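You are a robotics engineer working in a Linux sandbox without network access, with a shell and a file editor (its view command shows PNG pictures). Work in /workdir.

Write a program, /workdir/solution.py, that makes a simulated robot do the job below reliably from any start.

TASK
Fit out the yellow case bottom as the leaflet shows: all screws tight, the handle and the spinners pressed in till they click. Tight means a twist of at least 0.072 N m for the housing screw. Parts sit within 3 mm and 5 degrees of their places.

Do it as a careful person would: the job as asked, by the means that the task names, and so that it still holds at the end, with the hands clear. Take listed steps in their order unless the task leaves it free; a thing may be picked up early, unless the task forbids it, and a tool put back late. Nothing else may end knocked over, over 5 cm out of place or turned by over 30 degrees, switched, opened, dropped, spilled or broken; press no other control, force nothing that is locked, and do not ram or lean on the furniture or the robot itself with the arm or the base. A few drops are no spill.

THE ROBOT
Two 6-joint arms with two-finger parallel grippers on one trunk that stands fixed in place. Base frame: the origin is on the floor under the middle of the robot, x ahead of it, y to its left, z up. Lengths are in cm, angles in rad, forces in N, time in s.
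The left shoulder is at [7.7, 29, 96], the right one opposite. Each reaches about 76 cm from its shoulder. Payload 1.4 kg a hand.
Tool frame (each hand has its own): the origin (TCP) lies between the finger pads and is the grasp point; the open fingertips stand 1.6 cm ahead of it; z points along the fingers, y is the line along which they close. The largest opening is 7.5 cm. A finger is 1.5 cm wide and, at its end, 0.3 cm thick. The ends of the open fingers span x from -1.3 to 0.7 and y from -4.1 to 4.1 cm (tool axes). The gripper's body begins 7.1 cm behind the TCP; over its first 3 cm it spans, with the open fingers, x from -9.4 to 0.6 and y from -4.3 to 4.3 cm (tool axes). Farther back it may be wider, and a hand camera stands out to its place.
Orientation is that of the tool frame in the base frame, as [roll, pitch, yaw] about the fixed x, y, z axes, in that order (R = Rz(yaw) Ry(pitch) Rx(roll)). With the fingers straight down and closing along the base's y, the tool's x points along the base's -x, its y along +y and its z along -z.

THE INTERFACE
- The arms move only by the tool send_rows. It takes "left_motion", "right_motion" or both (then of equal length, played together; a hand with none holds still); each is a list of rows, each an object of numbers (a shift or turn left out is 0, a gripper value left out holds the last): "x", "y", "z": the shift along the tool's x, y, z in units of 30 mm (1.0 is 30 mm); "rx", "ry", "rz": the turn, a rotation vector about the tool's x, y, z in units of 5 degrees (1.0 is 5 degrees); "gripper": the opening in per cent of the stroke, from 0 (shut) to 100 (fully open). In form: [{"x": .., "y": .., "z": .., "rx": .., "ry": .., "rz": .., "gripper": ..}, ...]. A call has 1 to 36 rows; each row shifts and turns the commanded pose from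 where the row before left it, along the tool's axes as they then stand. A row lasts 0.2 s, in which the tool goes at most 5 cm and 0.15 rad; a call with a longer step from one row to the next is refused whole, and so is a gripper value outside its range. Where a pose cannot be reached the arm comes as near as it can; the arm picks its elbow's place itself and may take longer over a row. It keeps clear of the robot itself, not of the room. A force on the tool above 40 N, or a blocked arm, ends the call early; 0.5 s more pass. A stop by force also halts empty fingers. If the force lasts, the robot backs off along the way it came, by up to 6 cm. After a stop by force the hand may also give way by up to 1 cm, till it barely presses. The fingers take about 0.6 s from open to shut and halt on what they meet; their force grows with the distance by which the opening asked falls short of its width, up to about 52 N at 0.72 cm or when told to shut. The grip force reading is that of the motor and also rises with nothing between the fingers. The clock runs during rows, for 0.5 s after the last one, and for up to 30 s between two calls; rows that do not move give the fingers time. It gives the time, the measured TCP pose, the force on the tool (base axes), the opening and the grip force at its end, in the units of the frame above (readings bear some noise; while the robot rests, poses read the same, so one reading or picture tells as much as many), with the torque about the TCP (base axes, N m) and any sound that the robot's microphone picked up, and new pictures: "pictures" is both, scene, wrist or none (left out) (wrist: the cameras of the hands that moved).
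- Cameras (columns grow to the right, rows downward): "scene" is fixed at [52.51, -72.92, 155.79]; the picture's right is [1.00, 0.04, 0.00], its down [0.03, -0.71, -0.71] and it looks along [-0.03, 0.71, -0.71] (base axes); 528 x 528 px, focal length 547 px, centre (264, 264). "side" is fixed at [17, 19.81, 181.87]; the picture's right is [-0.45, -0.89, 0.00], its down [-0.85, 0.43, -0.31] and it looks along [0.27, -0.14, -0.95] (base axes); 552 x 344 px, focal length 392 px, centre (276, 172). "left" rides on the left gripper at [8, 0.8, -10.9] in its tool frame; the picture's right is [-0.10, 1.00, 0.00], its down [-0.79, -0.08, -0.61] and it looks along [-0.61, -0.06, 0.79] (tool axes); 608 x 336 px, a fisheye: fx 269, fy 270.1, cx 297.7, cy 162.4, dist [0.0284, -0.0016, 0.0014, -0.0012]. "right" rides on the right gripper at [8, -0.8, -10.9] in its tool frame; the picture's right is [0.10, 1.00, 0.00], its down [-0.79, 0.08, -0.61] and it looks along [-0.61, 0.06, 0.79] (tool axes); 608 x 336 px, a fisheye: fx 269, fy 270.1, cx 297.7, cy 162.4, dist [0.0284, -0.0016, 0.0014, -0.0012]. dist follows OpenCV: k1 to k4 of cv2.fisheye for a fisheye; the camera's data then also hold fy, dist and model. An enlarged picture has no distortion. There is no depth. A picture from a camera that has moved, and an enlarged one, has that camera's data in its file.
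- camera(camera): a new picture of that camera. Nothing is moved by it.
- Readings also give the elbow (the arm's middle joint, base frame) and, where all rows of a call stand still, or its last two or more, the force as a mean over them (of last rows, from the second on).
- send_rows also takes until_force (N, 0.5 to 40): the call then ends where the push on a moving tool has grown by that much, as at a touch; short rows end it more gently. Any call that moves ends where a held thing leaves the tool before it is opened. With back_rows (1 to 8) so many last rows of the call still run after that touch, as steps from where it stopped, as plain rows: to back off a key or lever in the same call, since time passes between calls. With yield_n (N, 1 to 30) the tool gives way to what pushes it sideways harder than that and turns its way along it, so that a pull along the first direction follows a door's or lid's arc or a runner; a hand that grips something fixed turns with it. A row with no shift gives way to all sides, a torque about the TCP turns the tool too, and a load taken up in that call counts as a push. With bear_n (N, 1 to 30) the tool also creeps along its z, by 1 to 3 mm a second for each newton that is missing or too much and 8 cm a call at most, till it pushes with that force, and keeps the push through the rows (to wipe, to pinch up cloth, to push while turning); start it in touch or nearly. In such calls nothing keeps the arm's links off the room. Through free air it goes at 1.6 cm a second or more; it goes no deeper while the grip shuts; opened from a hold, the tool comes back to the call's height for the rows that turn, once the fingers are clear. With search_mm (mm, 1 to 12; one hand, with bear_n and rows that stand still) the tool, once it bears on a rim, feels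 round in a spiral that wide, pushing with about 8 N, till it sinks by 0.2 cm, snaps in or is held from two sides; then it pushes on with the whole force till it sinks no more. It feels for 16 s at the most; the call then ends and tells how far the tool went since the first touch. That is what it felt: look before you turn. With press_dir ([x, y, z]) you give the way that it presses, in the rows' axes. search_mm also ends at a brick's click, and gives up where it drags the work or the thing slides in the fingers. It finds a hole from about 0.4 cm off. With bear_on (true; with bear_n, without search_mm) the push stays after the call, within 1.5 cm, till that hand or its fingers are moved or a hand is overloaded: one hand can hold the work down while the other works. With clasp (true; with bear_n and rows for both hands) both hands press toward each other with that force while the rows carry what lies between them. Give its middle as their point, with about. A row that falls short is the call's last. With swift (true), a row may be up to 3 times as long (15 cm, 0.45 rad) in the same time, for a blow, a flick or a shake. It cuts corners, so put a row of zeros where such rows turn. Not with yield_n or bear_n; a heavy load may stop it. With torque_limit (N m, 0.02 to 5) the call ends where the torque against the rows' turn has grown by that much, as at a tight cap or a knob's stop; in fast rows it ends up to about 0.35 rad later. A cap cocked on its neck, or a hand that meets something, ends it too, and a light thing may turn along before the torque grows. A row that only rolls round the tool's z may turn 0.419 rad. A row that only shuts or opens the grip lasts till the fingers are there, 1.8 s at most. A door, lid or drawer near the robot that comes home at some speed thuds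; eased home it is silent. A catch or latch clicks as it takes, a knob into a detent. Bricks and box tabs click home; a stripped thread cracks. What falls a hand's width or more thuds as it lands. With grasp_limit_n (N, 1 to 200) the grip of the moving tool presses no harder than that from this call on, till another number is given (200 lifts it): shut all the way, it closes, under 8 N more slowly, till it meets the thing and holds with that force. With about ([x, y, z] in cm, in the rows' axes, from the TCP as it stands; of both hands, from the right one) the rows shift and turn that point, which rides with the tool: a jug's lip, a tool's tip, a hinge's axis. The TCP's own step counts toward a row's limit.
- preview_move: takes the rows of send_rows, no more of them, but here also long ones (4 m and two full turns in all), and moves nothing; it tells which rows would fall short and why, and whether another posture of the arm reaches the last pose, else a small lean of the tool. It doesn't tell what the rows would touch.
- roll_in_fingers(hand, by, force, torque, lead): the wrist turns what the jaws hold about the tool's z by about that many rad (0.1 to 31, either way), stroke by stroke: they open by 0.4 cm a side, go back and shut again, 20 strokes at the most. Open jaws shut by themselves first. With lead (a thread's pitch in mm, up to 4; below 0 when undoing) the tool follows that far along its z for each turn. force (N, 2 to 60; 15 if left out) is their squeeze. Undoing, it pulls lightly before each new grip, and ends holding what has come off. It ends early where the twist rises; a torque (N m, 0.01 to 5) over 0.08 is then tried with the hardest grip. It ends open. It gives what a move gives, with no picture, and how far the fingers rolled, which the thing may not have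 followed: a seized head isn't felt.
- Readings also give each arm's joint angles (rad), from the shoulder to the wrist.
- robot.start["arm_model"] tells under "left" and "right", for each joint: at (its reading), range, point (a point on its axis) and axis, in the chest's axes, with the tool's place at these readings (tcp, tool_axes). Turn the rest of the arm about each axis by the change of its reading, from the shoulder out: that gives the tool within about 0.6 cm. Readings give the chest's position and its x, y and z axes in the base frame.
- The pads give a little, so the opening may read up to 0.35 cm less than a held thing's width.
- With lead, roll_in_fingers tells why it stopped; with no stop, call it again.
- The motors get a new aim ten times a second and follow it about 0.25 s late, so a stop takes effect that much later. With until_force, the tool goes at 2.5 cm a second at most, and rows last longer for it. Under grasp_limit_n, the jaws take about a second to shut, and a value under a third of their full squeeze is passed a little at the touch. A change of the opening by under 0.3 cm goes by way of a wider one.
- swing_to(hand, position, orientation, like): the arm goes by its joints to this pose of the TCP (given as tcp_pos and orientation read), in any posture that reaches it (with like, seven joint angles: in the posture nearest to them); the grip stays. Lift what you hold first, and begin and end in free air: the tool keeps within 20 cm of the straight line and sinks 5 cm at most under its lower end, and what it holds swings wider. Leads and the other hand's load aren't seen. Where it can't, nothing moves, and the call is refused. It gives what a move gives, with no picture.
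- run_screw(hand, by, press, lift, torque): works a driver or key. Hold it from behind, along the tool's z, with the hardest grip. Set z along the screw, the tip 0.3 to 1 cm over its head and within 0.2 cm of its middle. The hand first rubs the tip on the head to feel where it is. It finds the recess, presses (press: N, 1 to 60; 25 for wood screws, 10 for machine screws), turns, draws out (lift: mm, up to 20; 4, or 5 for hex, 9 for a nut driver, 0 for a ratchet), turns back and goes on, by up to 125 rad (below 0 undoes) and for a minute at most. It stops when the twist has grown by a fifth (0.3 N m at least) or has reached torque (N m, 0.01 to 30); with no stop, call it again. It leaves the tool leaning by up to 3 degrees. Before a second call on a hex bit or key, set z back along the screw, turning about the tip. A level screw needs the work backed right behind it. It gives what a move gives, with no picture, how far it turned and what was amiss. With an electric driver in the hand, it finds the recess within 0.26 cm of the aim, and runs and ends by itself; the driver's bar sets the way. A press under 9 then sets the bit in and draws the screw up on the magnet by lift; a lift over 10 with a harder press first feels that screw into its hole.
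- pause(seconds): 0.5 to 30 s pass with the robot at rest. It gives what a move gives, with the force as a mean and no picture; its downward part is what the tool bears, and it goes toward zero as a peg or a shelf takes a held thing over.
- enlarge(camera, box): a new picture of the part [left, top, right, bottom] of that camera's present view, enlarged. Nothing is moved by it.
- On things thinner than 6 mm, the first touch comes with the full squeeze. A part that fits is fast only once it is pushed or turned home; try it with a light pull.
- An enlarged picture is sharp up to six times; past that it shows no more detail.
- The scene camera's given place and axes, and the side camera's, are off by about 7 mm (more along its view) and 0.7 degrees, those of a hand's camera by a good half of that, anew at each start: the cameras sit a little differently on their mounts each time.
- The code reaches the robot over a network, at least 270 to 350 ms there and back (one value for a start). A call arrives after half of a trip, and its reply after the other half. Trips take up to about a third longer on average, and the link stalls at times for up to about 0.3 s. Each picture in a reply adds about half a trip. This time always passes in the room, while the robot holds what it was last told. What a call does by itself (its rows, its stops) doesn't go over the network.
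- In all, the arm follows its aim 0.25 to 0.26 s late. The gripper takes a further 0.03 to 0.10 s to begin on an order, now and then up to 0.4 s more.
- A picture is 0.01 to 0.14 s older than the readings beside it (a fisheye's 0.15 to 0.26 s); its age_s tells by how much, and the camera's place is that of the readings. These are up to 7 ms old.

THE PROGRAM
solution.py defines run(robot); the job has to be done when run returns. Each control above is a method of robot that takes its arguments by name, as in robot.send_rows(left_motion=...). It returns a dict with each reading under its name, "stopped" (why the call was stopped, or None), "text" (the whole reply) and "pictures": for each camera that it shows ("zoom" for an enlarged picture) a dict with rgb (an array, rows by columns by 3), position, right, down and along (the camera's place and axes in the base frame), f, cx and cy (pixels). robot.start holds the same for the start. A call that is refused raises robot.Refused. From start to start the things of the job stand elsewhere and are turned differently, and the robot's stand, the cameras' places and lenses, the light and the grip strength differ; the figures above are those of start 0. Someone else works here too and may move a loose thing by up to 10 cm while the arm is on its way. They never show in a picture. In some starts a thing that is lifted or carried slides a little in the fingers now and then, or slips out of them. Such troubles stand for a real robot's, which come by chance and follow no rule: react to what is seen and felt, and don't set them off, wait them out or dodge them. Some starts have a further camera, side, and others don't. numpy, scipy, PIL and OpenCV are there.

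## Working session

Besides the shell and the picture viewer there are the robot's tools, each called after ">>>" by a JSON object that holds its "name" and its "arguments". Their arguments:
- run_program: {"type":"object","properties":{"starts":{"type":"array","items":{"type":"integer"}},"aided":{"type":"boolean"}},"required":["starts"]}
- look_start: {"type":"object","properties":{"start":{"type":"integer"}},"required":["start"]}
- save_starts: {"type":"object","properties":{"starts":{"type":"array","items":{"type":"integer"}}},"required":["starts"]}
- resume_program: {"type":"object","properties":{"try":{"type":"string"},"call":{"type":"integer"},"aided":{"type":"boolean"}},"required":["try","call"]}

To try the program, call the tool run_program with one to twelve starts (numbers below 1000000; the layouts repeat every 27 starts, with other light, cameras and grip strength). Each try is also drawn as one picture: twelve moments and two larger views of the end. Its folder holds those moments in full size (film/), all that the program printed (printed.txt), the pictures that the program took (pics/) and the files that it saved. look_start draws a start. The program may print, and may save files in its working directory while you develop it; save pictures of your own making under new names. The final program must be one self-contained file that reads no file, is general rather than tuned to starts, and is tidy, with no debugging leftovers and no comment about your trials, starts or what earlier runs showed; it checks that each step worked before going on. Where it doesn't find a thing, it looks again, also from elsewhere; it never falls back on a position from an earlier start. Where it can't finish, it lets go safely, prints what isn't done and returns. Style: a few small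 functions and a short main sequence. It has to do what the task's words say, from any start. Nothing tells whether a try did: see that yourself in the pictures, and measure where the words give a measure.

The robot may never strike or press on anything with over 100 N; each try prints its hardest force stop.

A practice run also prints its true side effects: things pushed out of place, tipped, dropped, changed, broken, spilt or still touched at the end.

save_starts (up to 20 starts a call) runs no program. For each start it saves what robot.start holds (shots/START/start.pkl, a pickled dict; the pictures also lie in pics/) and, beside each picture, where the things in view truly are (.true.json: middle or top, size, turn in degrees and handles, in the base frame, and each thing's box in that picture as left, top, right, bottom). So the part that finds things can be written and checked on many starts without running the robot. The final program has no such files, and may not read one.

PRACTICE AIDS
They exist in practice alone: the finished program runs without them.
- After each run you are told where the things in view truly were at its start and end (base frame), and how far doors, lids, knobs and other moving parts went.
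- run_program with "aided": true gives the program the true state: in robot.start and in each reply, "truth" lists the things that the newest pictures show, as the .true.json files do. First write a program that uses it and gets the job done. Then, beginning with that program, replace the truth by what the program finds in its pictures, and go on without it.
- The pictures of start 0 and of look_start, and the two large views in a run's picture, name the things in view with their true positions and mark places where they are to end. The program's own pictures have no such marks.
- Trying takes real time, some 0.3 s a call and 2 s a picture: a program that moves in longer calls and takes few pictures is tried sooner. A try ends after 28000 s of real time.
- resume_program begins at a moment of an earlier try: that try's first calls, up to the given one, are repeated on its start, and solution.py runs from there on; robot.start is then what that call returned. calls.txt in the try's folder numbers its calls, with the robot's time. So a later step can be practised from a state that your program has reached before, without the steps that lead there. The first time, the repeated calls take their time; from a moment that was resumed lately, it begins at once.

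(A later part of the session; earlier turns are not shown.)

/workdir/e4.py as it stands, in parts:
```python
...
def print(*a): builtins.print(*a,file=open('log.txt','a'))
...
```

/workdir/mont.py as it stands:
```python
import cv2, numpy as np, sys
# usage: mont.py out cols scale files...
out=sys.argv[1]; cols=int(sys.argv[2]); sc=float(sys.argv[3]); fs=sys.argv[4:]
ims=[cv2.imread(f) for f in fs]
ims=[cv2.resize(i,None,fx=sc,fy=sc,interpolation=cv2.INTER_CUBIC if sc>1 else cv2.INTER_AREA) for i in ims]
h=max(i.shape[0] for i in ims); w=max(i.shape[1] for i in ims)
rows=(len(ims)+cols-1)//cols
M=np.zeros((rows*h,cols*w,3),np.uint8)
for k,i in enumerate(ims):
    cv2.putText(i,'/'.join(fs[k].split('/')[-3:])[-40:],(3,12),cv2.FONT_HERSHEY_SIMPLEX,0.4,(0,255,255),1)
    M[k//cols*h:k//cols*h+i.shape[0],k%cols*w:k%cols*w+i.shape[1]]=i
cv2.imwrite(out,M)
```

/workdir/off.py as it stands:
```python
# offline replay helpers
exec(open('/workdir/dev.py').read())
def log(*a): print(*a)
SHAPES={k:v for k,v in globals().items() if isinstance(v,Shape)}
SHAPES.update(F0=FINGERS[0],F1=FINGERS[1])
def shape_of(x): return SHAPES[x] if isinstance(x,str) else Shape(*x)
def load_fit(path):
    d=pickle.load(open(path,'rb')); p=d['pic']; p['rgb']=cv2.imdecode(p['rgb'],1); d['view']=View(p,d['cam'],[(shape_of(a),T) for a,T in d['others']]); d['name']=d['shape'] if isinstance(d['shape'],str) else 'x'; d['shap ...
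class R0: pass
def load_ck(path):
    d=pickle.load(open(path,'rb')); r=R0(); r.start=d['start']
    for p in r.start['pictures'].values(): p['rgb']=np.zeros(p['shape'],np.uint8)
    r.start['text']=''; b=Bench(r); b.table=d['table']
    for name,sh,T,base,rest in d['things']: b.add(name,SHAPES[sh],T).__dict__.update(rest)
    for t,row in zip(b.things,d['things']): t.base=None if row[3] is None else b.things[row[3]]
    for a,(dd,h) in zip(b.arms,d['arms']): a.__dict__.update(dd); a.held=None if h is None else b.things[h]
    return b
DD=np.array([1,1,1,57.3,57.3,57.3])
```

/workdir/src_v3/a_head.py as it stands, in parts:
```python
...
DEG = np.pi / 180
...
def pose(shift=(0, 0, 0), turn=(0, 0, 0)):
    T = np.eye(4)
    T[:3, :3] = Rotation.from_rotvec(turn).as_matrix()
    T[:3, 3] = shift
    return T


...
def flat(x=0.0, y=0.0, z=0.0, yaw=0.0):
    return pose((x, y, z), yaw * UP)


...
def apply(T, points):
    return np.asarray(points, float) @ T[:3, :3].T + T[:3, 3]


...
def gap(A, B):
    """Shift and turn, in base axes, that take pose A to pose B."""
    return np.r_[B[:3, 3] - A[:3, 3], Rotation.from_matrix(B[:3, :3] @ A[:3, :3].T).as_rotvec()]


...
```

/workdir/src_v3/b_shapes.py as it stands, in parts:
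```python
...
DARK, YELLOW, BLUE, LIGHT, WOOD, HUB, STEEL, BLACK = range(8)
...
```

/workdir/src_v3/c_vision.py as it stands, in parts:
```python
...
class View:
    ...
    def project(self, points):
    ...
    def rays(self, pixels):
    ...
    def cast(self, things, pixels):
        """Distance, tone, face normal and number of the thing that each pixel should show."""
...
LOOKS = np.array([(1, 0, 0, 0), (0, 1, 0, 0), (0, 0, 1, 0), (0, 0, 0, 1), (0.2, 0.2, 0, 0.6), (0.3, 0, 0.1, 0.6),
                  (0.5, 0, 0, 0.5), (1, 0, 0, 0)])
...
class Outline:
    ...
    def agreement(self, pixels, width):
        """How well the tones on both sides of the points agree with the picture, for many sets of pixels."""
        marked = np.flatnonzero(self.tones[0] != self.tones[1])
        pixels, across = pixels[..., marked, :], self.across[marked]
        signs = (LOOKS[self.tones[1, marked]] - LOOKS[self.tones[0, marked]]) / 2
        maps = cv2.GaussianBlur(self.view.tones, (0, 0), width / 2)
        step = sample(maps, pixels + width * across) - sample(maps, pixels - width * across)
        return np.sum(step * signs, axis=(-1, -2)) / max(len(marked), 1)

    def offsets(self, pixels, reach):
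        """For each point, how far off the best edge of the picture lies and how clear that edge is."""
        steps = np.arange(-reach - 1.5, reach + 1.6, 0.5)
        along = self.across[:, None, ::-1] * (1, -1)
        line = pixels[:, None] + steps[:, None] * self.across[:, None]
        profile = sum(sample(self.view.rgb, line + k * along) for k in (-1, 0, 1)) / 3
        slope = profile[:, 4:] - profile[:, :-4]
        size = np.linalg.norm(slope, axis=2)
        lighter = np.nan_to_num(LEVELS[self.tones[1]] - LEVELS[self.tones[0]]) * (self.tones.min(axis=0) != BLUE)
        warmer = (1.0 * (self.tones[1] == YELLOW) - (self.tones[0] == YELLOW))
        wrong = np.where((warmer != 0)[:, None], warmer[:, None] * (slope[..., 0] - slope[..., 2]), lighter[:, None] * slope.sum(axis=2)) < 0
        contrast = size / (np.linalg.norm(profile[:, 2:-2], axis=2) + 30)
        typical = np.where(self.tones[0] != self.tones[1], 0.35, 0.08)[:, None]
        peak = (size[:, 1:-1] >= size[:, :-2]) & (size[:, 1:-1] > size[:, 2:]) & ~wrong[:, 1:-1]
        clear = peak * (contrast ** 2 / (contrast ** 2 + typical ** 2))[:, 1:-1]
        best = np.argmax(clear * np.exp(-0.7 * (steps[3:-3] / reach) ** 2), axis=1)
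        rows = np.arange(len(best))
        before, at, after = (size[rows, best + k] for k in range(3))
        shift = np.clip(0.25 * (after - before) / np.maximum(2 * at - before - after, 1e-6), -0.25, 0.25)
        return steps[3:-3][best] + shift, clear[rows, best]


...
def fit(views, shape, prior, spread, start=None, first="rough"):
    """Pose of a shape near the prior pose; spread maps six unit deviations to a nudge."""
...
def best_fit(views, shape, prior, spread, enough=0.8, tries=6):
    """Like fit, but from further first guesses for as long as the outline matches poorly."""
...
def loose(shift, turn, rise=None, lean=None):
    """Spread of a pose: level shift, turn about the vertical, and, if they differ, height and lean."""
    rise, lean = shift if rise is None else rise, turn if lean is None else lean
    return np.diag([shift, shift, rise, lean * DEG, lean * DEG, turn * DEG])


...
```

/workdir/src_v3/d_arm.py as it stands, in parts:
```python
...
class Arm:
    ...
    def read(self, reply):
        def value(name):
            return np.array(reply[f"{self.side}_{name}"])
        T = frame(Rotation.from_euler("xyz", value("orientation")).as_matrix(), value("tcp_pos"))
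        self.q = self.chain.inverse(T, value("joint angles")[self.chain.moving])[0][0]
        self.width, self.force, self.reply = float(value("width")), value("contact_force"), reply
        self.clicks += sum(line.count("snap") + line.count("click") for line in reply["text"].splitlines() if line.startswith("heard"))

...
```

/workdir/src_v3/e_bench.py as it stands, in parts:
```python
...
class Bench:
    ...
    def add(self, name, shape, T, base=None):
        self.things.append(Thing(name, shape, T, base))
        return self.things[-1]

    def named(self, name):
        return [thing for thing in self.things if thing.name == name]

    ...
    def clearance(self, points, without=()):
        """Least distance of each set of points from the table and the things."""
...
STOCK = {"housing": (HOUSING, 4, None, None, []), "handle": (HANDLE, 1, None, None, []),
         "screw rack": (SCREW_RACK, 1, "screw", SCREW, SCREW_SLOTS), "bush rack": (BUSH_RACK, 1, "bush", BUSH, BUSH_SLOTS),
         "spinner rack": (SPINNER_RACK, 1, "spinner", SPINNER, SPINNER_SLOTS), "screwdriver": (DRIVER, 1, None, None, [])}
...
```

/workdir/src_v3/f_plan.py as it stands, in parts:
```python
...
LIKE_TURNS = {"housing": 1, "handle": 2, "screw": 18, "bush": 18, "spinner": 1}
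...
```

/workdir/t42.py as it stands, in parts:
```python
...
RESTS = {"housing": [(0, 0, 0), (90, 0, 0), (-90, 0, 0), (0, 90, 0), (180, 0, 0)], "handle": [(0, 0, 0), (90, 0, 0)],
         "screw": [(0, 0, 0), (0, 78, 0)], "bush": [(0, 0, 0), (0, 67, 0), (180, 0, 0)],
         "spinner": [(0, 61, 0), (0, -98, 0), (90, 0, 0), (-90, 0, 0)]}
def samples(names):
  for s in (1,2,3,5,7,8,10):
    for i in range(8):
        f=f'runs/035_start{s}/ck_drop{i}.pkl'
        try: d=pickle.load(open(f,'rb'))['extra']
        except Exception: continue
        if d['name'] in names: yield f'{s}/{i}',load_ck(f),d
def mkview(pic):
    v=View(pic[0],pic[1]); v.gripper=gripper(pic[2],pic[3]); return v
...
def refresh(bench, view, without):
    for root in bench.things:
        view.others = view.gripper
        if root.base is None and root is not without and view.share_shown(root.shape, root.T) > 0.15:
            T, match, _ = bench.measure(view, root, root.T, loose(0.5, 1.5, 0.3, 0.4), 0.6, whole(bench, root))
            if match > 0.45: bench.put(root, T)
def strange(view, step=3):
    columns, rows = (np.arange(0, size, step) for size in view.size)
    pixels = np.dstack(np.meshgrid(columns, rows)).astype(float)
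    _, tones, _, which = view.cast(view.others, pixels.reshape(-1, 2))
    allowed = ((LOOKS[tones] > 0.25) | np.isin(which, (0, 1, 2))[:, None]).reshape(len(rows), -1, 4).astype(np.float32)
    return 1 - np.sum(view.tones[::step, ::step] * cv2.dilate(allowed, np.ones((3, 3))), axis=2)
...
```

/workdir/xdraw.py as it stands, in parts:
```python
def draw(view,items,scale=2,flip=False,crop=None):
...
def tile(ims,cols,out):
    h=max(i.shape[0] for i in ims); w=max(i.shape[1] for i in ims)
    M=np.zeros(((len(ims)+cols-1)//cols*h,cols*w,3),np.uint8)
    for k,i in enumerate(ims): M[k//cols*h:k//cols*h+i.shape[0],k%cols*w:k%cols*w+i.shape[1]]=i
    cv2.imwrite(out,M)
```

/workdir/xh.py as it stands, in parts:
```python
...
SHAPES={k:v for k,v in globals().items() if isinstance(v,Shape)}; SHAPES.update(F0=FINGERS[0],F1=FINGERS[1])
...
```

View /workdir/pics/m.png

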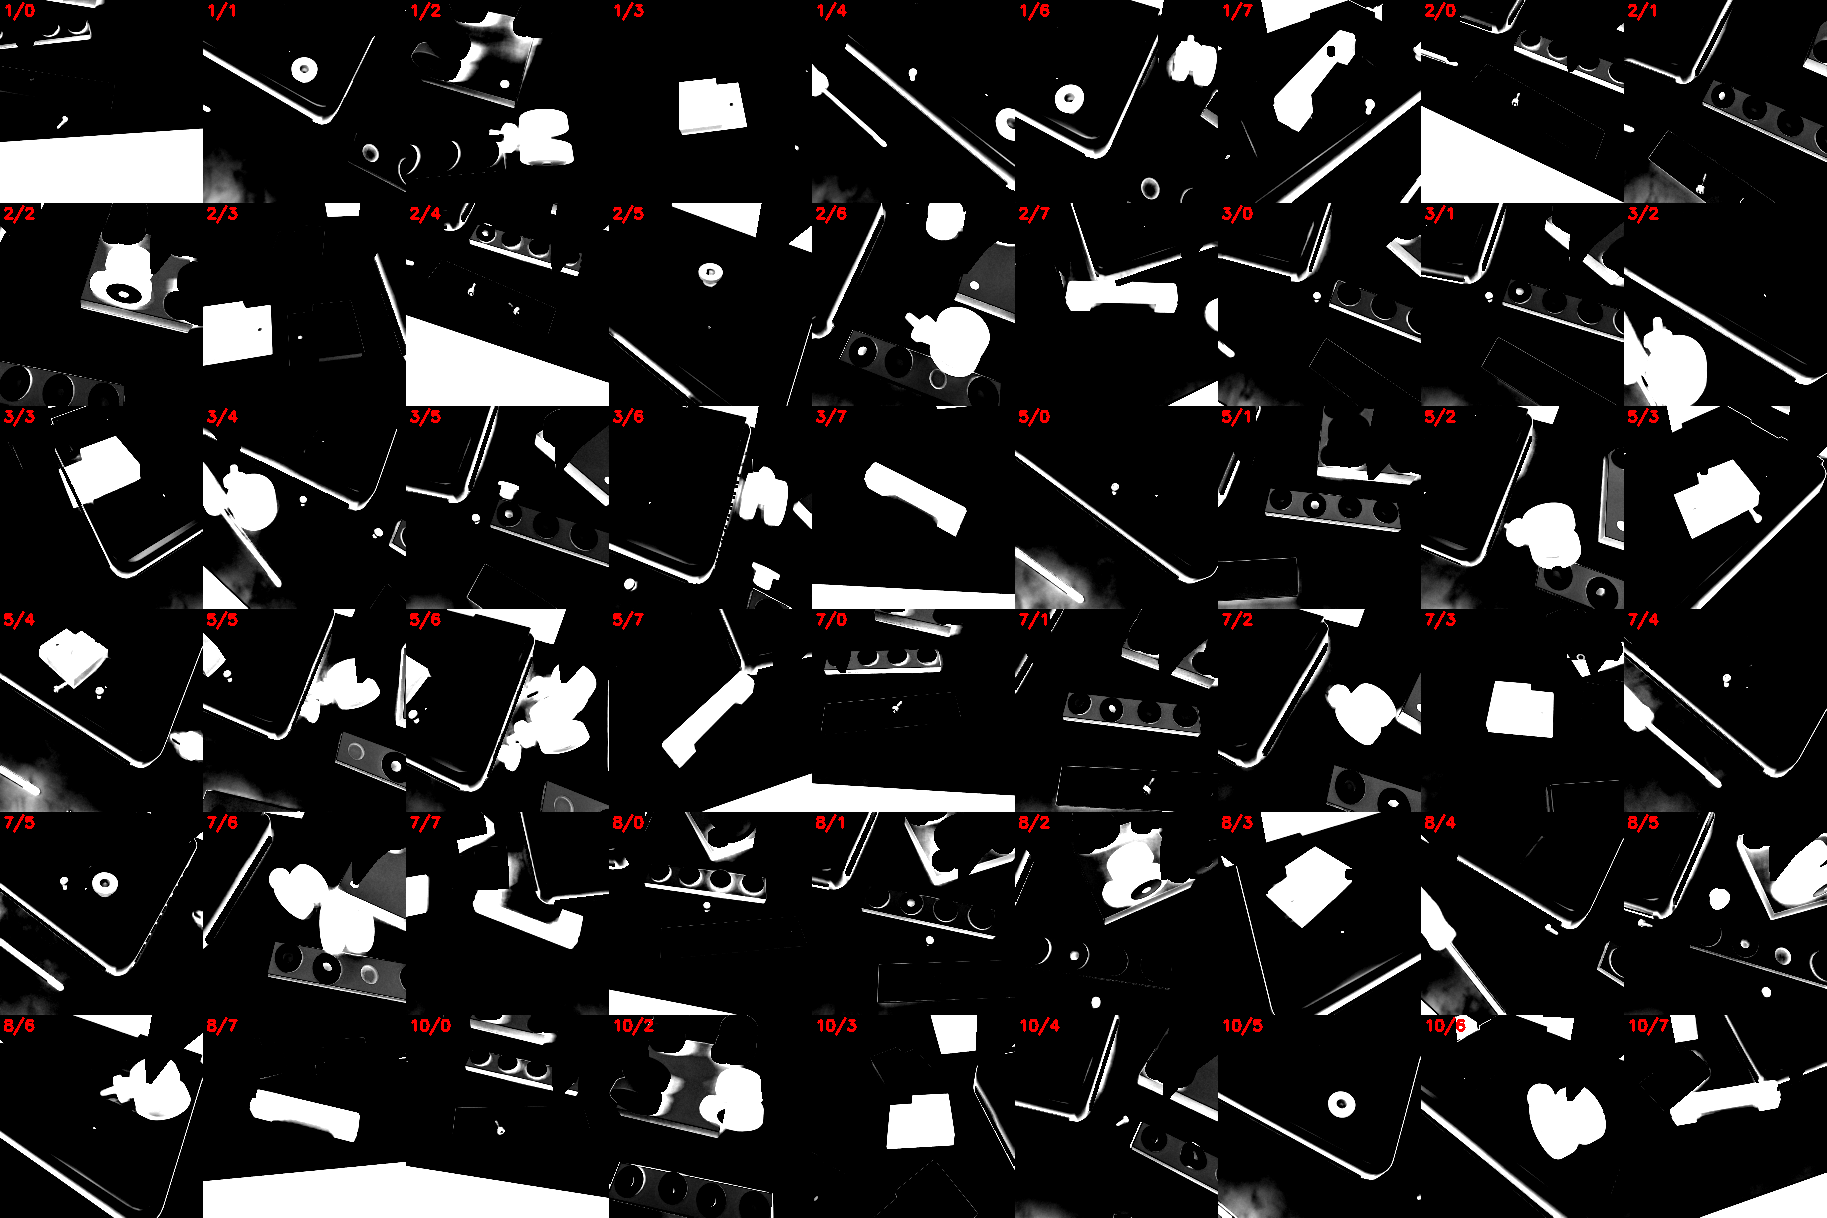

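```bash
cd /workdir && cat > t43.py <<'E'
__name__='x'; exec(open('/workdir/t42.py').read())
def rests(part):
    for turn in RESTS[part.name]:
        T = pose(turn=np.array(turn) * DEG)
        points = apply(T, part.shape.points)
        yield pose(-(points.min(axis=0) + points.max(axis=0)) / 2) @ T, np.ptp(points[:, 2]) / 2
def blobs(view, odd, part, count, step=3):
    middle = part.T[:3, 3] * (1, 1, 0) + (0, 0, 76)
    size = np.cbrt(np.prod(part.shape.high - part.shape.low)) * view.focal[0] / np.linalg.norm(middle - view.eye) / step
    smooth = cv2.GaussianBlur(odd, (0, 0), 0.35 * size)
    (yy, xy), (_, xx) = (np.gradient(slope) for slope in np.gradient(smooth))
    rows, columns = np.indices(odd.shape)
    centre = view.project(middle) / step
    score = (-(xx + yy) / 2 - np.hypot((xx - yy) / 2, xy)) * (0.35 * size) ** 2 / (1 + ((columns - centre[0]) ** 2 + (rows - centre[1]) ** 2) / (0.6 * len(odd)) ** 2)
    found = []
    while len(found) < count and score.max() > 0.02:
        row, column = np.unravel_index(score.argmax(), score.shape)
        found.append(np.array([column, row]) * float(step)); print('    blob',found[-1],score.max()) if V else 0
        score[np.hypot(columns - column, rows - row) < 0.8 * size] = 0
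    return found
def slots(bench,part):
    _,_,_,_,S=STOCK.get(part.name+' rack',[0]*4+[[]])
    for rack in bench.named(part.name+' rack'):
        for s in S:
            if all(np.linalg.norm((rack.T@s)[:2,3]-o.T[:2,3])>1 for o in bench.named(part.name) if o is not part): yield rack.T@s
def cover(view, odd, part, T):
    pixels = view.project(apply(T, part.shape.points))
    inside = np.zeros(odd.shape, np.uint8)
    for points, _ in part.shape.solids:
        cv2.fillConvexPoly(inside, cv2.convexHull((view.project(apply(T, points)) / 3).round().astype(np.int32)), 1)
    ring = cv2.dilate(inside, np.ones((3, 3)), iterations=2 + int(np.sqrt(inside.sum()) / 8)) - cv2.dilate(inside, np.ones((3, 3)))
    return odd[inside > 0].mean() - odd[ring > 0].mean() if inside.any() else 0
def guesses(bench, view, part):
    view.others = view.gripper + [(x.shape, x.T) for x in bench.things if x is not part]
    odd = strange(view); out=[]
    yaws = np.arange(0, 360, 30) * DEG
    size = np.cbrt(np.prod(part.shape.high - part.shape.low))
    for pixel in blobs(view, odd, part, 4):
        line = view.eye + view.rays(pixel[None]) * np.arange(10, 70, 0.05)[:, None]
        room = bench.clearance(line[:, None], [part])
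        for k,(T, height) in enumerate(rests(part)):
            for yaw in yaws[:1 if LIKE_TURNS[part.name] > 2 and abs(T[2, 2]) > 0.99 else 12 // (1 + (part.name == 'handle'))]:
                out.append((flat(*line[np.argmax(room < height)], yaw) @ T,k))
    out.sort(key=lambda g:-cover(view,odd,part,g[0])); out=out[:24]
    for T in slots(bench,part):
        out += [(T @ flat(yaw=yaw),-1) for yaw in yaws[:12 if LIKE_TURNS[part.name] == 1 else 1]]
    res=[]
    for T,k in out:
        F,m,_=fit([view],part.shape,T,loose(0.1+0.15*size,15,0.1+0.07*size,8))
        res.append((m,cover(view,odd,part,F),F,k))
    return res
V=0
ims=[]
for tag,b,d in samples(sys.argv[1:]):
    part=b.add(d['name'],SHAPES[d['name'].upper()],d['at'])
    v=mkview(d['pics'][1]); t=time.time(); refresh(b,v,part); res=sorted(guesses(b,v,part),key=lambda r:-(r[0]+0.3*r[1])); t1=time.time()-t
    top=[]
    for r in res:
        if all(np.linalg.norm(gap(r[2],o[2])[:3])>0.4 or r[2][:3,2]@o[2][:3,2]<0.95 for o in top): top.append(r)
    v2=mkview(d['pics'][2]); refresh(b,v2,part); v2.others=v2.gripper+[(x.shape,x.T) for x in b.things if x is not part]; fin=[]
    for r in top[:5]:
        F,m,_=fit([v2],part.shape,r[2],loose(0.3,5,0.3,4)); fin.append((m+r[0]+0.3*r[1],m,F,r))
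    fin.sort(key=lambda f:-f[0])
    print(tag,'%.0fs'%t1,' | '.join('k%d m%.2f c%.2f m2 %.2f tilt%.0f z%.2f'%(f[3][3],f[3][0],f[3][1],f[1],np.arccos(f[2][2,2])/DEG,f[2][2,3]-b.table) for f in fin[:3]),flush=True)
    F=fin[0][3][2]; c=v.project(apply(F,(part.shape.low+part.shape.high)/2)); h=40 if d['name']=='screw' else 60 if d['name']=='bush' else 150; c=np.clip(c,h,608-h)
    ims.append(cv2.putText(cv2.resize(draw(v,[(part.shape,F)],3 if h<100 else 1,True,(c[0]-h,c[1]-h,c[0]+h,c[1]+h)),(240,240)),tag,(3,15),0,.5,(0,0,255),2))
tile(ims,7,'pics/m_%s.png'%sys.argv[1])
E
export OMP_NUM_THREADS=1 OPENBLAS_NUM_THREADS=1; (python3 t43.py screw bush > /tmp/a.txt 2>&1 &  python3 t43.py spinner housing handle > /tmp/b.txt 2>&1; wait); cat /tmp/a.txt /tmp/b.txt;  python3 mont.py pics/m.png 1 1 pics/m_screw.png pics/m_spinner.png
```

```text
1/0 3s k1 m0.40 c0.31 m2 0.23 tilt79 z2.29 | k1 m0.38 c0.42 m2 0.14 tilt78 z0.97 | k1 m0.26 c0.55 m2 0.15 tilt79 z0.93
1/1 5s k0 m0.79 c0.89 m2 0.77 tilt0 z6.12 | k1 m0.48 c0.82 m2 0.64 tilt54 z6.14 | k1 m0.75 c0.87 m2 0.31 tilt49 z6.04
1/4 4s k0 m0.41 c0.81 m2 0.40 tilt3 z5.21 | k1 m0.36 c0.54 m2 0.42 tilt77 z0.59 | k1 m0.36 c0.60 m2 0.37 tilt81 z0.61
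2/0 3s k1 m0.53 c0.56 m2 0.00 tilt79 z0.66 | k1 m0.43 c0.49 m2 0.00 tilt83 z0.83 | k1 m0.41 c0.45 m2 0.00 tilt77 z0.64
2/1 4s k-1 m0.82 c-0.15 m2 0.76 tilt15 z1.77 | k1 m0.43 c0.63 m2 0.00 tilt71 z1.22 | k1 m0.38 c0.38 m2 0.00 tilt62 z3.22
2/4 3s k1 m0.86 c0.47 m2 0.81 tilt71 z1.40 | k0 m0.55 c0.43 m2 0.49 tilt9 z2.06 | k0 m0.55 c0.34 m2 0.46 tilt3 z2.14
2/5 4s k0 m0.77 c0.78 m2 0.69 tilt0 z5.24 | k1 m0.29 c0.76 m2 0.33 tilt71 z5.45 | k1 m0.37 c0.80 m2 0.22 tilt80 z5.54
3/0 4s k0 m0.24 c0.71 m2 0.37 tilt3 z1.11 | k1 m0.17 c0.36 m2 0.18 tilt82 z2.08 | k1 m0.20 c0.51 m2 0.08 tilt73 z0.48
3/1 4s k-1 m0.78 c-0.00 m2 0.77 tilt1 z1.68 | k1 m0.19 c0.43 m2 0.19 tilt72 z3.58 | k2 m0.14 c0.42 m2 0.15 tilt172 z3.20
3/4 4s k0 m0.30 c0.67 m2 0.48 tilt1 z1.35 | k0 m0.37 c0.63 m2 0.38 tilt3 z1.07 | k1 m0.42 c0.67 m2 0.32 tilt80 z0.44
3/5 6s k-1 m0.74 c-0.07 m2 0.72 tilt1 z1.67 | k1 m0.64 c0.85 m2 0.49 tilt67 z1.95 | k2 m0.27 c0.50 m2 0.23 tilt172 z0.39
5/0 4s k0 m0.39 c0.62 m2 0.49 tilt2 z5.21 | k1 m0.37 c0.57 m2 0.00 tilt77 z0.41 | k0 m0.40 c0.30 m2 0.00 tilt1 z1.12
5/1 4s k-1 m0.78 c-0.23 m2 0.78 tilt25 z1.70 | k1 m0.32 c0.32 m2 0.16 tilt61 z3.46 | k1 m0.49 c0.23 m2 0.00 tilt80 z3.42
5/4 3s k0 m0.45 c0.57 m2 0.51 tilt3 z5.81 | k0 m0.32 c0.45 m2 0.30 tilt2 z6.15 | k1 m0.38 c0.41 m2 0.24 tilt67 z5.31
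5/5 4s k2 m0.45 c0.82 m2 0.00 tilt175 z0.57 | k1 m0.44 c0.83 m2 0.00 tilt68 z1.39 | k-1 m0.72 c-0.17 m2 0.00 tilt13 z1.58
7/0 4s k-1 m0.49 c0.10 m2 0.34 tilt12 z1.60 | k1 m0.39 c0.63 m2 0.28 tilt84 z1.09 | k1 m0.33 c0.67 m2 0.30 tilt78 z1.15
7/1 4s k1 m0.28 c0.32 m2 0.44 tilt59 z2.98 | k1 m0.20 c0.32 m2 0.19 tilt62 z2.91 | k2 m0.15 c0.30 m2 0.21 tilt167 z3.20
7/4 3s k0 m0.55 c0.66 m2 0.39 tilt4 z6.23 | k1 m0.53 c0.66 m2 0.39 tilt80 z0.47 | k1 m0.53 c0.65 m2 0.30 tilt75 z4.79
7/5 4s k0 m0.79 c0.79 m2 0.68 tilt0 z6.12 | k1 m0.68 c0.77 m2 0.19 tilt58 z5.92 | k2 m0.35 c0.79 m2 0.48 tilt179 z6.36
8/0 4s k0 m0.37 c0.60 m2 0.41 tilt4 z1.02 | k1 m0.35 c0.29 m2 0.29 tilt81 z1.38 | k1 m0.34 c0.39 m2 0.21 tilt79 z0.49
8/1 4s k-1 m0.79 c0.09 m2 0.57 tilt0 z1.46 | k1 m0.18 c0.44 m2 0.18 tilt64 z3.21 | k1 m0.21 c0.28 m2 0.19 tilt70 z3.87
8/4 3s k0 m0.26 c0.47 m2 0.26 tilt6 z1.16 | k1 m0.20 c0.61 m2 0.19 tilt78 z0.45 | k1 m0.22 c0.50 m2 0.19 tilt70 z0.45
8/5 4s k1 m0.71 c0.90 m2 0.64 tilt65 z1.15 | k-1 m0.75 c0.05 m2 0.75 tilt1 z1.59 | k0 m0.32 c0.88 m2 0.39 tilt8 z0.99
10/0 4s k0 m0.56 c0.54 m2 0.56 tilt9 z2.28 | k1 m0.36 c0.43 m2 0.43 tilt83 z1.70 | k1 m0.42 c0.53 m2 0.18 tilt76 z1.31
10/4 5s k1 m0.27 c0.64 m2 0.23 tilt74 z0.41 | k1 m0.14 c0.50 m2 0.10 tilt78 z0.35 | k1 m0.15 c0.42 m2 0.11 tilt76 z2.31
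10/5 4s k0 m0.82 c0.83 m2 0.81 tilt0 z6.21 | k1 m0.70 c0.81 m2 0.41 tilt45 z6.18 | k2 m0.41 c0.85 m2 0.36 tilt175 z5.84
1/2 10s k1 m0.52 c0.62 m2 0.42 tilt100 z1.52 | k0 m0.51 c0.58 m2 0.41 tilt61 z2.17 | k0 m0.15 c0.67 m2 0.09 tilt58 z2.26
1/3 5s k0 m1.00 c0.94 m2 0.90 tilt0 z0.06 | k4 m0.54 c0.85 m2 0.59 tilt179 z2.24 | k4 m0.49 c0.90 m2 0.53 tilt165 z2.54
1/6 7s k1 m0.71 c0.88 m2 0.51 tilt98 z1.40 | k0 m0.65 c0.84 m2 0.51 tilt59 z2.01 | k3 m0.15 c0.71 m2 0.12 tilt80 z2.14
1/7 5s k0 m0.79 c0.93 m2 0.70 tilt1 z3.96 | k0 m0.36 c0.92 m2 0.68 tilt1 z3.95 | k0 m0.37 c0.55 m2 0.40 tilt3 z4.26
2/2 9s k-1 m0.72 c0.50 m2 0.73 tilt14 z2.59 | k-1 m0.67 c0.49 m2 0.67 tilt21 z2.36 | k0 m0.59 c0.51 m2 0.62 tilt50 z5.01
2/3 3s k4 m0.59 c0.86 m2 0.00 tilt172 z2.25 | k2 m0.54 c0.74 m2 0.00 tilt84 z3.07 | k4 m0.42 c0.88 m2 0.00 tilt172 z2.61
2/6 8s k2 m0.77 c0.79 m2 0.74 tilt90 z2.09 | k2 m0.76 c0.91 m2 0.71 tilt90 z2.11 | k3 m0.73 c0.88 m2 0.74 tilt90 z2.25
2/7 4s k0 m0.36 c0.26 m2 0.45 tilt2 z-0.10 | k0 m0.65 c0.80 m2 0.00 tilt5 z-0.02 | k0 m0.31 c0.27 m2 0.28 tilt0 z0.11
3/2 6s k2 m0.69 c0.71 m2 0.60 tilt90 z2.41 | k3 m0.59 c0.45 m2 0.43 tilt90 z2.44 | k2 m0.53 c0.50 m2 0.38 tilt90 z2.34
3/3 5s k0 m0.92 c0.92 m2 0.86 tilt15 z4.64 | k4 m0.37 c0.78 m2 0.43 tilt164 z5.62 | k2 m0.37 c0.74 m2 0.34 tilt84 z7.70
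3/6 7s k0 m0.58 c0.79 m2 0.49 tilt50 z1.63 | k1 m0.57 c0.82 m2 0.36 tilt100 z1.68 | k0 m0.55 c0.77 m2 0.38 tilt59 z2.19
3/7 3s k0 m0.55 c0.89 m2 0.61 tilt5 z-0.67 | k0 m0.28 c0.40 m2 0.44 tilt11 z-0.12 | k0 m0.36 c0.53 m2 0.28 tilt9 z0.41
5/2 8s k0 m0.19 c0.68 m2 0.13 tilt61 z1.92 | k1 m0.13 c0.70 m2 0.15 tilt98 z1.85 | k3 m0.18 c0.77 m2 0.00 tilt96 z6.14
5/3 4s k4 m0.75 c0.12 m2 0.00 tilt164 z3.10 | k0 m0.28 c0.71 m2 0.27 tilt3 z4.35 | k4 m0.54 c0.52 m2 0.00 tilt172 z2.36
5/6 5s k3 m0.52 c0.50 m2 0.57 tilt90 z2.04 | k2 m0.54 c0.52 m2 0.41 tilt90 z2.11 | k3 m0.18 c0.74 m2 0.50 tilt93 z1.88
5/7 4s k0 m0.40 c0.66 m2 0.38 tilt9 z-0.25 | k0 m0.56 c0.88 m2 0.00 tilt9 z0.04 | k0 m0.55 c0.80 m2 0.00 tilt8 z-0.03
7/2 7s k1 m0.59 c0.65 m2 0.59 tilt93 z1.59 | k0 m0.58 c0.58 m2 0.59 tilt59 z2.51 | k3 m0.17 c0.77 m2 0.00 tilt83 z5.75
7/3 6s k0 m0.99 c0.97 m2 0.93 tilt1 z-0.03 | k4 m0.55 c0.87 m2 0.62 tilt176 z2.16 | k4 m0.50 c0.75 m2 0.46 tilt157 z1.70
7/6 9s k0 m0.72 c0.81 m2 0.67 tilt50 z1.38 | k1 m0.70 c0.82 m2 0.61 tilt103 z1.71 | k3 m0.14 c0.72 m2 0.17 tilt89 z1.90
7/7 4s k0 m0.24 c0.17 m2 0.10 tilt8 z0.12 | k1 m0.23 c0.05 m2 0.10 tilt87 z3.19 | k1 m0.19 c0.15 m2 0.11 tilt91 z1.03
8/2 8s k-1 m0.72 c0.48 m2 0.57 tilt17 z3.09 | k-1 m0.66 c0.43 m2 0.51 tilt4 z2.58 | k0 m0.19 c0.34 m2 0.46 tilt49 z4.84
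8/3 5s k4 m0.50 c0.68 m2 0.42 tilt177 z6.58 | k4 m0.30 c0.83 m2 0.48 tilt176 z6.61 | k1 m0.33 c0.77 m2 0.17 tilt93 z8.08
Traceback (most recent call last):
  File "/workdir/t43.py", line 62, in <module>
    F,m,_=fit([v2],part.shape,r[2],loose(0.3,5,0.3,4)); fin.append((m+r[0]+0.3*r[1],m,F,r))
          ~~~^^^^^^^^^^^^^^^^^^^^^^^^^^^^^^^^^^^^^^^^^
  File "<string>", line 391, in fit
  File "<string>", line 357, in rough_fit
  File "<string>", line 322, in agreement
  File "<string>", line 265, in sample
ValueError: cannot reshape array of size 0 into shape (0,2)[ WARN:0@0.051] global loadsave.cpp:275 findDecoder imread_('pics/m_spinner.png'): can't open/read file: check file path/integrity
Traceback (most recent call last):
  File "/workdir/mont.py", line 5, in <module>
    ims=[cv2.resize(i,None,fx=sc,fy=sc,interpolation=cv2.INTER_CUBIC if sc>1 else cv2.INTER_AREA) for i in ims]
         ~~~~~~~~~~^^^^^^^^^^^^^^^^^^^^^^^^^^^^^^^^^^^^^^^^^^^^^^^^^^^^^^^^^^^^^^^^^^^^^^^^^^^^^^
cv2.error: OpenCV(4.12.0) /io/opencv/modules/imgproc/src/resize.cpp:4208: error: (-215:Assertion failed) !ssize.empty() in function 'resize'
```

View /workdir/pics/m.png

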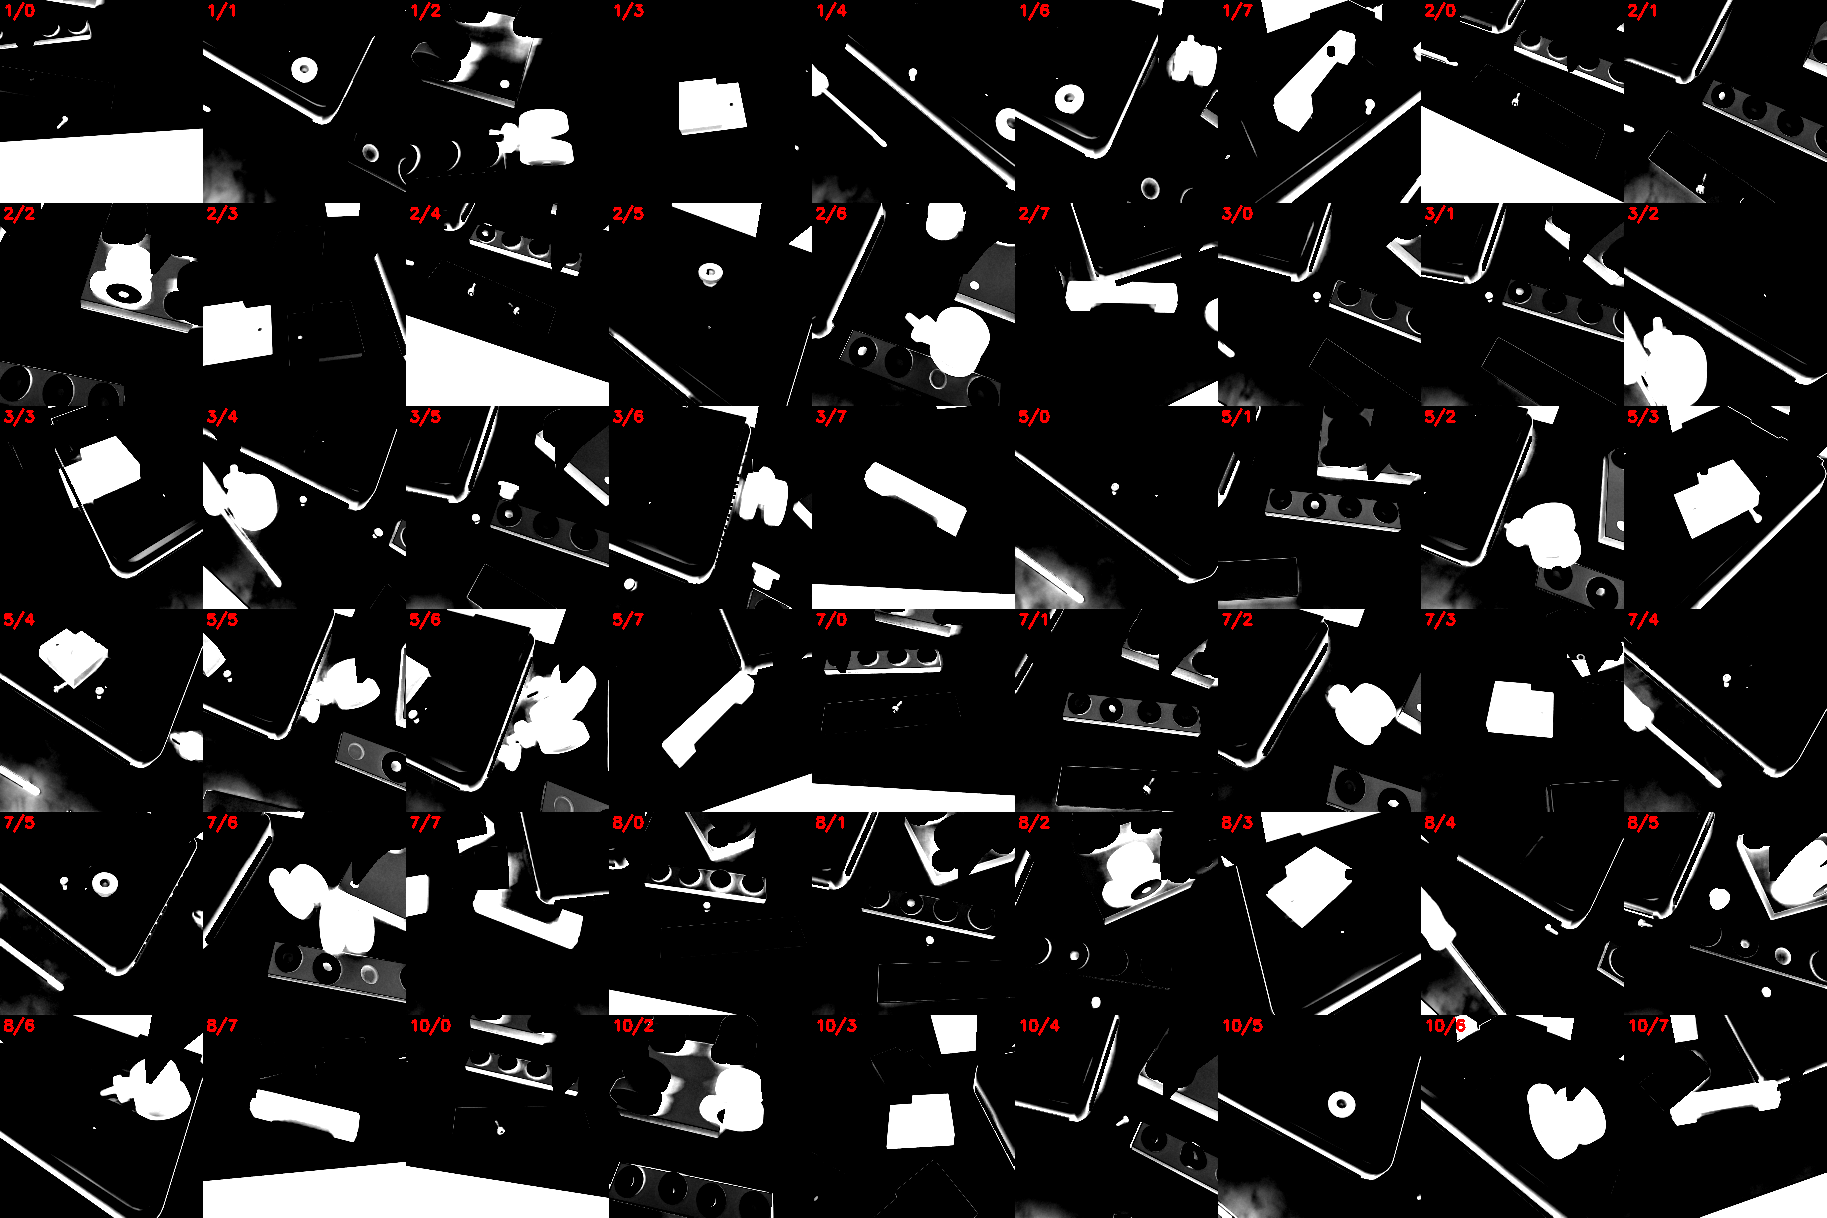

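```bash
cd /workdir && python3 - <<'E'
import re
p='src/c_vision.py'; s=open(p).read()
s=s.replace("""        marked = np.flatnonzero(self.tones[0] != self.tones[1])
        pixels, across = pixels[..., marked, :], self.across[marked]
""","""        marked = np.flatnonzero(self.tones[0] != self.tones[1])
        if not len(marked):
            return 0.0
        pixels, across = pixels[..., marked, :], self.across[marked]
""").replace("return np.sum(step * signs, axis=(-1, -2)) / max(len(marked), 1)","return np.sum(step * signs, axis=(-1, -2)) / len(marked)")
s=s.replace("""        typical = np.where(self.tones[0] != self.tones[1], 0.35, 0.08)[:, None]
""","""        faint = np.any(self.tones == STEEL, axis=0) & np.any(np.isin(self.tones, (BLUE, YELLOW)), axis=0)
        typical = np.where(self.tones[0] == self.tones[1], 0.08, np.where(faint, 0.2, 0.35))[:, None]
""")
open(p,'w').write(s)
E
cat > t43.py <<'E'
__name__='x'; exec(open('/workdir/t42.py').read())
def oddness(view):
    """How strongly each pixel shows another tone than the known things would have there or close by."""
    pixels = np.dstack(np.meshgrid(*(np.arange(1.0, size, 3) for size in view.size)))
    _, tones, _, which = view.cast(view.others, pixels.reshape(-1, 2))
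    due = ((LOOKS[tones] > 0.25) | np.isin(which, (0, 1, 2))[:, None]).reshape(len(pixels), -1, 4).astype(np.float32)
    due = cv2.resize(cv2.dilate(due, np.ones((3, 3))), view.size.tolist())
    return np.where(due.min(axis=2) > 0.99, 0.0, 1 - np.sum(view.tones * due, axis=2)).astype(np.float32)
def rests(part):
    for turn in RESTS[part.name]:
        T = pose(turn=np.array(turn) * DEG)
        points = apply(T, part.shape.points)
        yield pose(-(points.min(axis=0) + points.max(axis=0)) / 2) @ T, np.ptp(points[:, 2]) / 2
def blobs(view, odd, middle, size, count):
    width = 0.35 * size * view.focal[0] / np.linalg.norm(middle - view.eye)
    (yy, xy), (_, xx) = (np.gradient(slope) for slope in np.gradient(cv2.GaussianBlur(odd.astype(float), (0, 0), width)))
    pixels, found = np.dstack(np.indices(odd.shape)[::-1]), []
    score = (-(xx + yy) / 2 - np.hypot((xx - yy) / 2, xy)) * width ** 2
    score /= 1 + np.sum((pixels - view.project(middle)) ** 2, axis=2) / (0.6 * len(odd)) ** 2
    while len(found) < count and score.max() > 0.02:
        found.append(pixels.reshape(-1, 2)[score.argmax()].astype(float))
        score[np.linalg.norm(pixels - found[-1], axis=2) < 2.3 * width] = 0
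    return found
def slots(bench,part):
    _,_,_,_,S=STOCK.get(part.name+' rack',[0]*4+[[]])
    for rack in bench.named(part.name+' rack'):
        for s in S:
            if all(np.linalg.norm((rack.T@s)[:2,3]-o.T[:2,3])>1 for o in bench.named(part.name) if o is not part): yield rack.T@s
def overlap(view, odd, shape, T, reach=0.0):
    """How well the silhouette of a shape fills an odd patch, and the pose, shifted across the view, where it does so best."""
    pixels = view.project(apply(T, shape.points))
    margin = int(0.15 * np.ptp(pixels, axis=0).max()) + 3
    shift, corner = int(reach * margin), pixels.min(axis=0).astype(int) - margin
    inside = np.zeros(np.ptp(pixels, axis=0).astype(int)[::-1] + 2 * margin, np.float32)
    for points, _ in shape.solids:
        cv2.fillConvexPoly(inside, cv2.convexHull(((view.project(apply(T, points)) - corner) * 16).astype(np.int32)), 1, shift=4)
    ring = cv2.dilate(inside, np.ones((2 * margin - 1,) * 2)) - inside
    size = np.array(inside.shape[::-1])
    patch = cv2.warpAffine(odd, np.c_[np.eye(2), shift - corner], (size + 2 * shift).tolist())
    scores = cv2.matchTemplate(patch, inside, cv2.TM_CCORR) / (inside.sum() + cv2.matchTemplate(patch, ring, cv2.TM_CCORR))
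    best = np.array(np.unravel_index(scores.argmax(), scores.shape))[::-1] - shift
    middle = pixels.mean(axis=0)
    rays = view.rays(np.array([middle, middle + best]))
    ends = rays / rays[:, 2:] * (T[2, 3] - view.eye[2])
    return scores.max(), flat(*ends[1] - ends[0]) @ T
def guesses(bench, view, part):
    view.others = view.gripper + [(x.shape, x.T) for x in bench.things if x is not part]
    odd = view.odd = oddness(view); out=[]
    yaws = np.arange(0, 360, 15) * DEG
    size = np.cbrt(np.prod(part.shape.high - part.shape.low))
    for pixel in blobs(view, odd, np.r_[part.T[:2,3],bench.table+2], size, 4):
        line = view.eye + view.rays(pixel[None]) * np.arange(10, 70, 0.05)[:, None]
        room = bench.clearance(line[:, None], [part])
        for k,(T, height) in enumerate(rests(part)):
            c=[(*overlap(view,odd,part.shape,flat(*line[np.argmax(room < height)], yaw) @ T,2),k) for yaw in yaws[:1 if LIKE_TURNS[part.name] > 2 and abs(T[2, 2]) > 0.99 else 24 // (1 + (part.name == 'handle'))]]
            out+=[g for i,g in enumerate(c) if g[0]>=max(c[i-1][0],c[(i+1)%len(c)][0])]
    out.sort(key=lambda g:-g[0]); out=[g[1:] for g in out[:16]]
    for T in slots(bench,part):
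        out += [(T @ flat(yaw=yaw),-1) for yaw in yaws[:24 if LIKE_TURNS[part.name] == 1 else 1:2]]
    res=[]
    for T,k in out:
        F,m,_=best_fit([view],part.shape,T,loose(0.1+0.1*size,10,0.1+0.07*size,3+2*size),0.5,1)
        res.append((m,overlap(view,odd,part.shape,F)[0],F,k))
    return res
V=0
ims=[]
for tag,b,d in samples(sys.argv[1:]):
    part=b.add(d['name'],SHAPES[d['name'].upper()],d['at'])
    v=mkview(d['pics'][1]); t=time.time(); refresh(b,v,part); res=sorted(guesses(b,v,part),key=lambda r:-(r[0]+r[1])); t1=time.time()-t
    top=[]
    for r in res:
        if all(np.linalg.norm(gap(r[2],o[2])[:3])>0.4 or r[2][:3,2]@o[2][:3,2]<0.95 for o in top): top.append(r)
    v2=mkview(d['pics'][2]); refresh(b,v2,part); v2.others=v2.gripper+[(x.shape,x.T) for x in b.things if x is not part]; fin=[]; odd2=oddness(v2)
    for r in top[:5]:
        F,m,_=fit([v2],part.shape,r[2],loose(0.3,5,0.3,4)); c=overlap(v2,odd2,part.shape,F)[0]; fin.append((m+r[0]+r[1]+c,m,F,r,c))
    fin.sort(key=lambda f:-f[0])
    print(tag,' | '.join('k%d %.2f %.2f/%.2f %.2f t%.0f z%.2f'%(f[3][3],f[3][0],f[3][1],f[1],f[4],np.arccos(f[2][2,2])/DEG,f[2][2,3]-b.table) for f in fin[:2]),flush=True)
    F=fin[0][3][2]; c=v.project(apply(F,(part.shape.low+part.shape.high)/2)); h=40 if d['name']=='screw' else 60 if d['name']=='bush' else 150; c=np.clip(c,h,608-h)
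    ims.append(cv2.putText(cv2.resize(draw(v,[(part.shape,F)],3 if h<100 else 1,True,(c[0]-h,c[1]-h,c[0]+h,c[1]+h)),(200,200)),tag,(3,15),0,.5,(0,0,255),2))
tile(ims,7,'pics/m_%s.png'%sys.argv[1])
E
export OMP_NUM_THREADS=1 OPENBLAS_NUM_THREADS=1; (python3 t43.py screw bush > /tmp/a.txt 2>&1 &  python3 t43.py spinner housing handle > /tmp/b.txt 2>&1; wait); cat /tmp/a.txt /tmp/b.txt;  python3 mont.py pics/m.png 1 1 pics/m_screw.png pics/m_spinner.png
```

```text
Still running in the background as job /tmp/bash_jobs.1000/b2cf2c1c5da1 (pid 7697).
```

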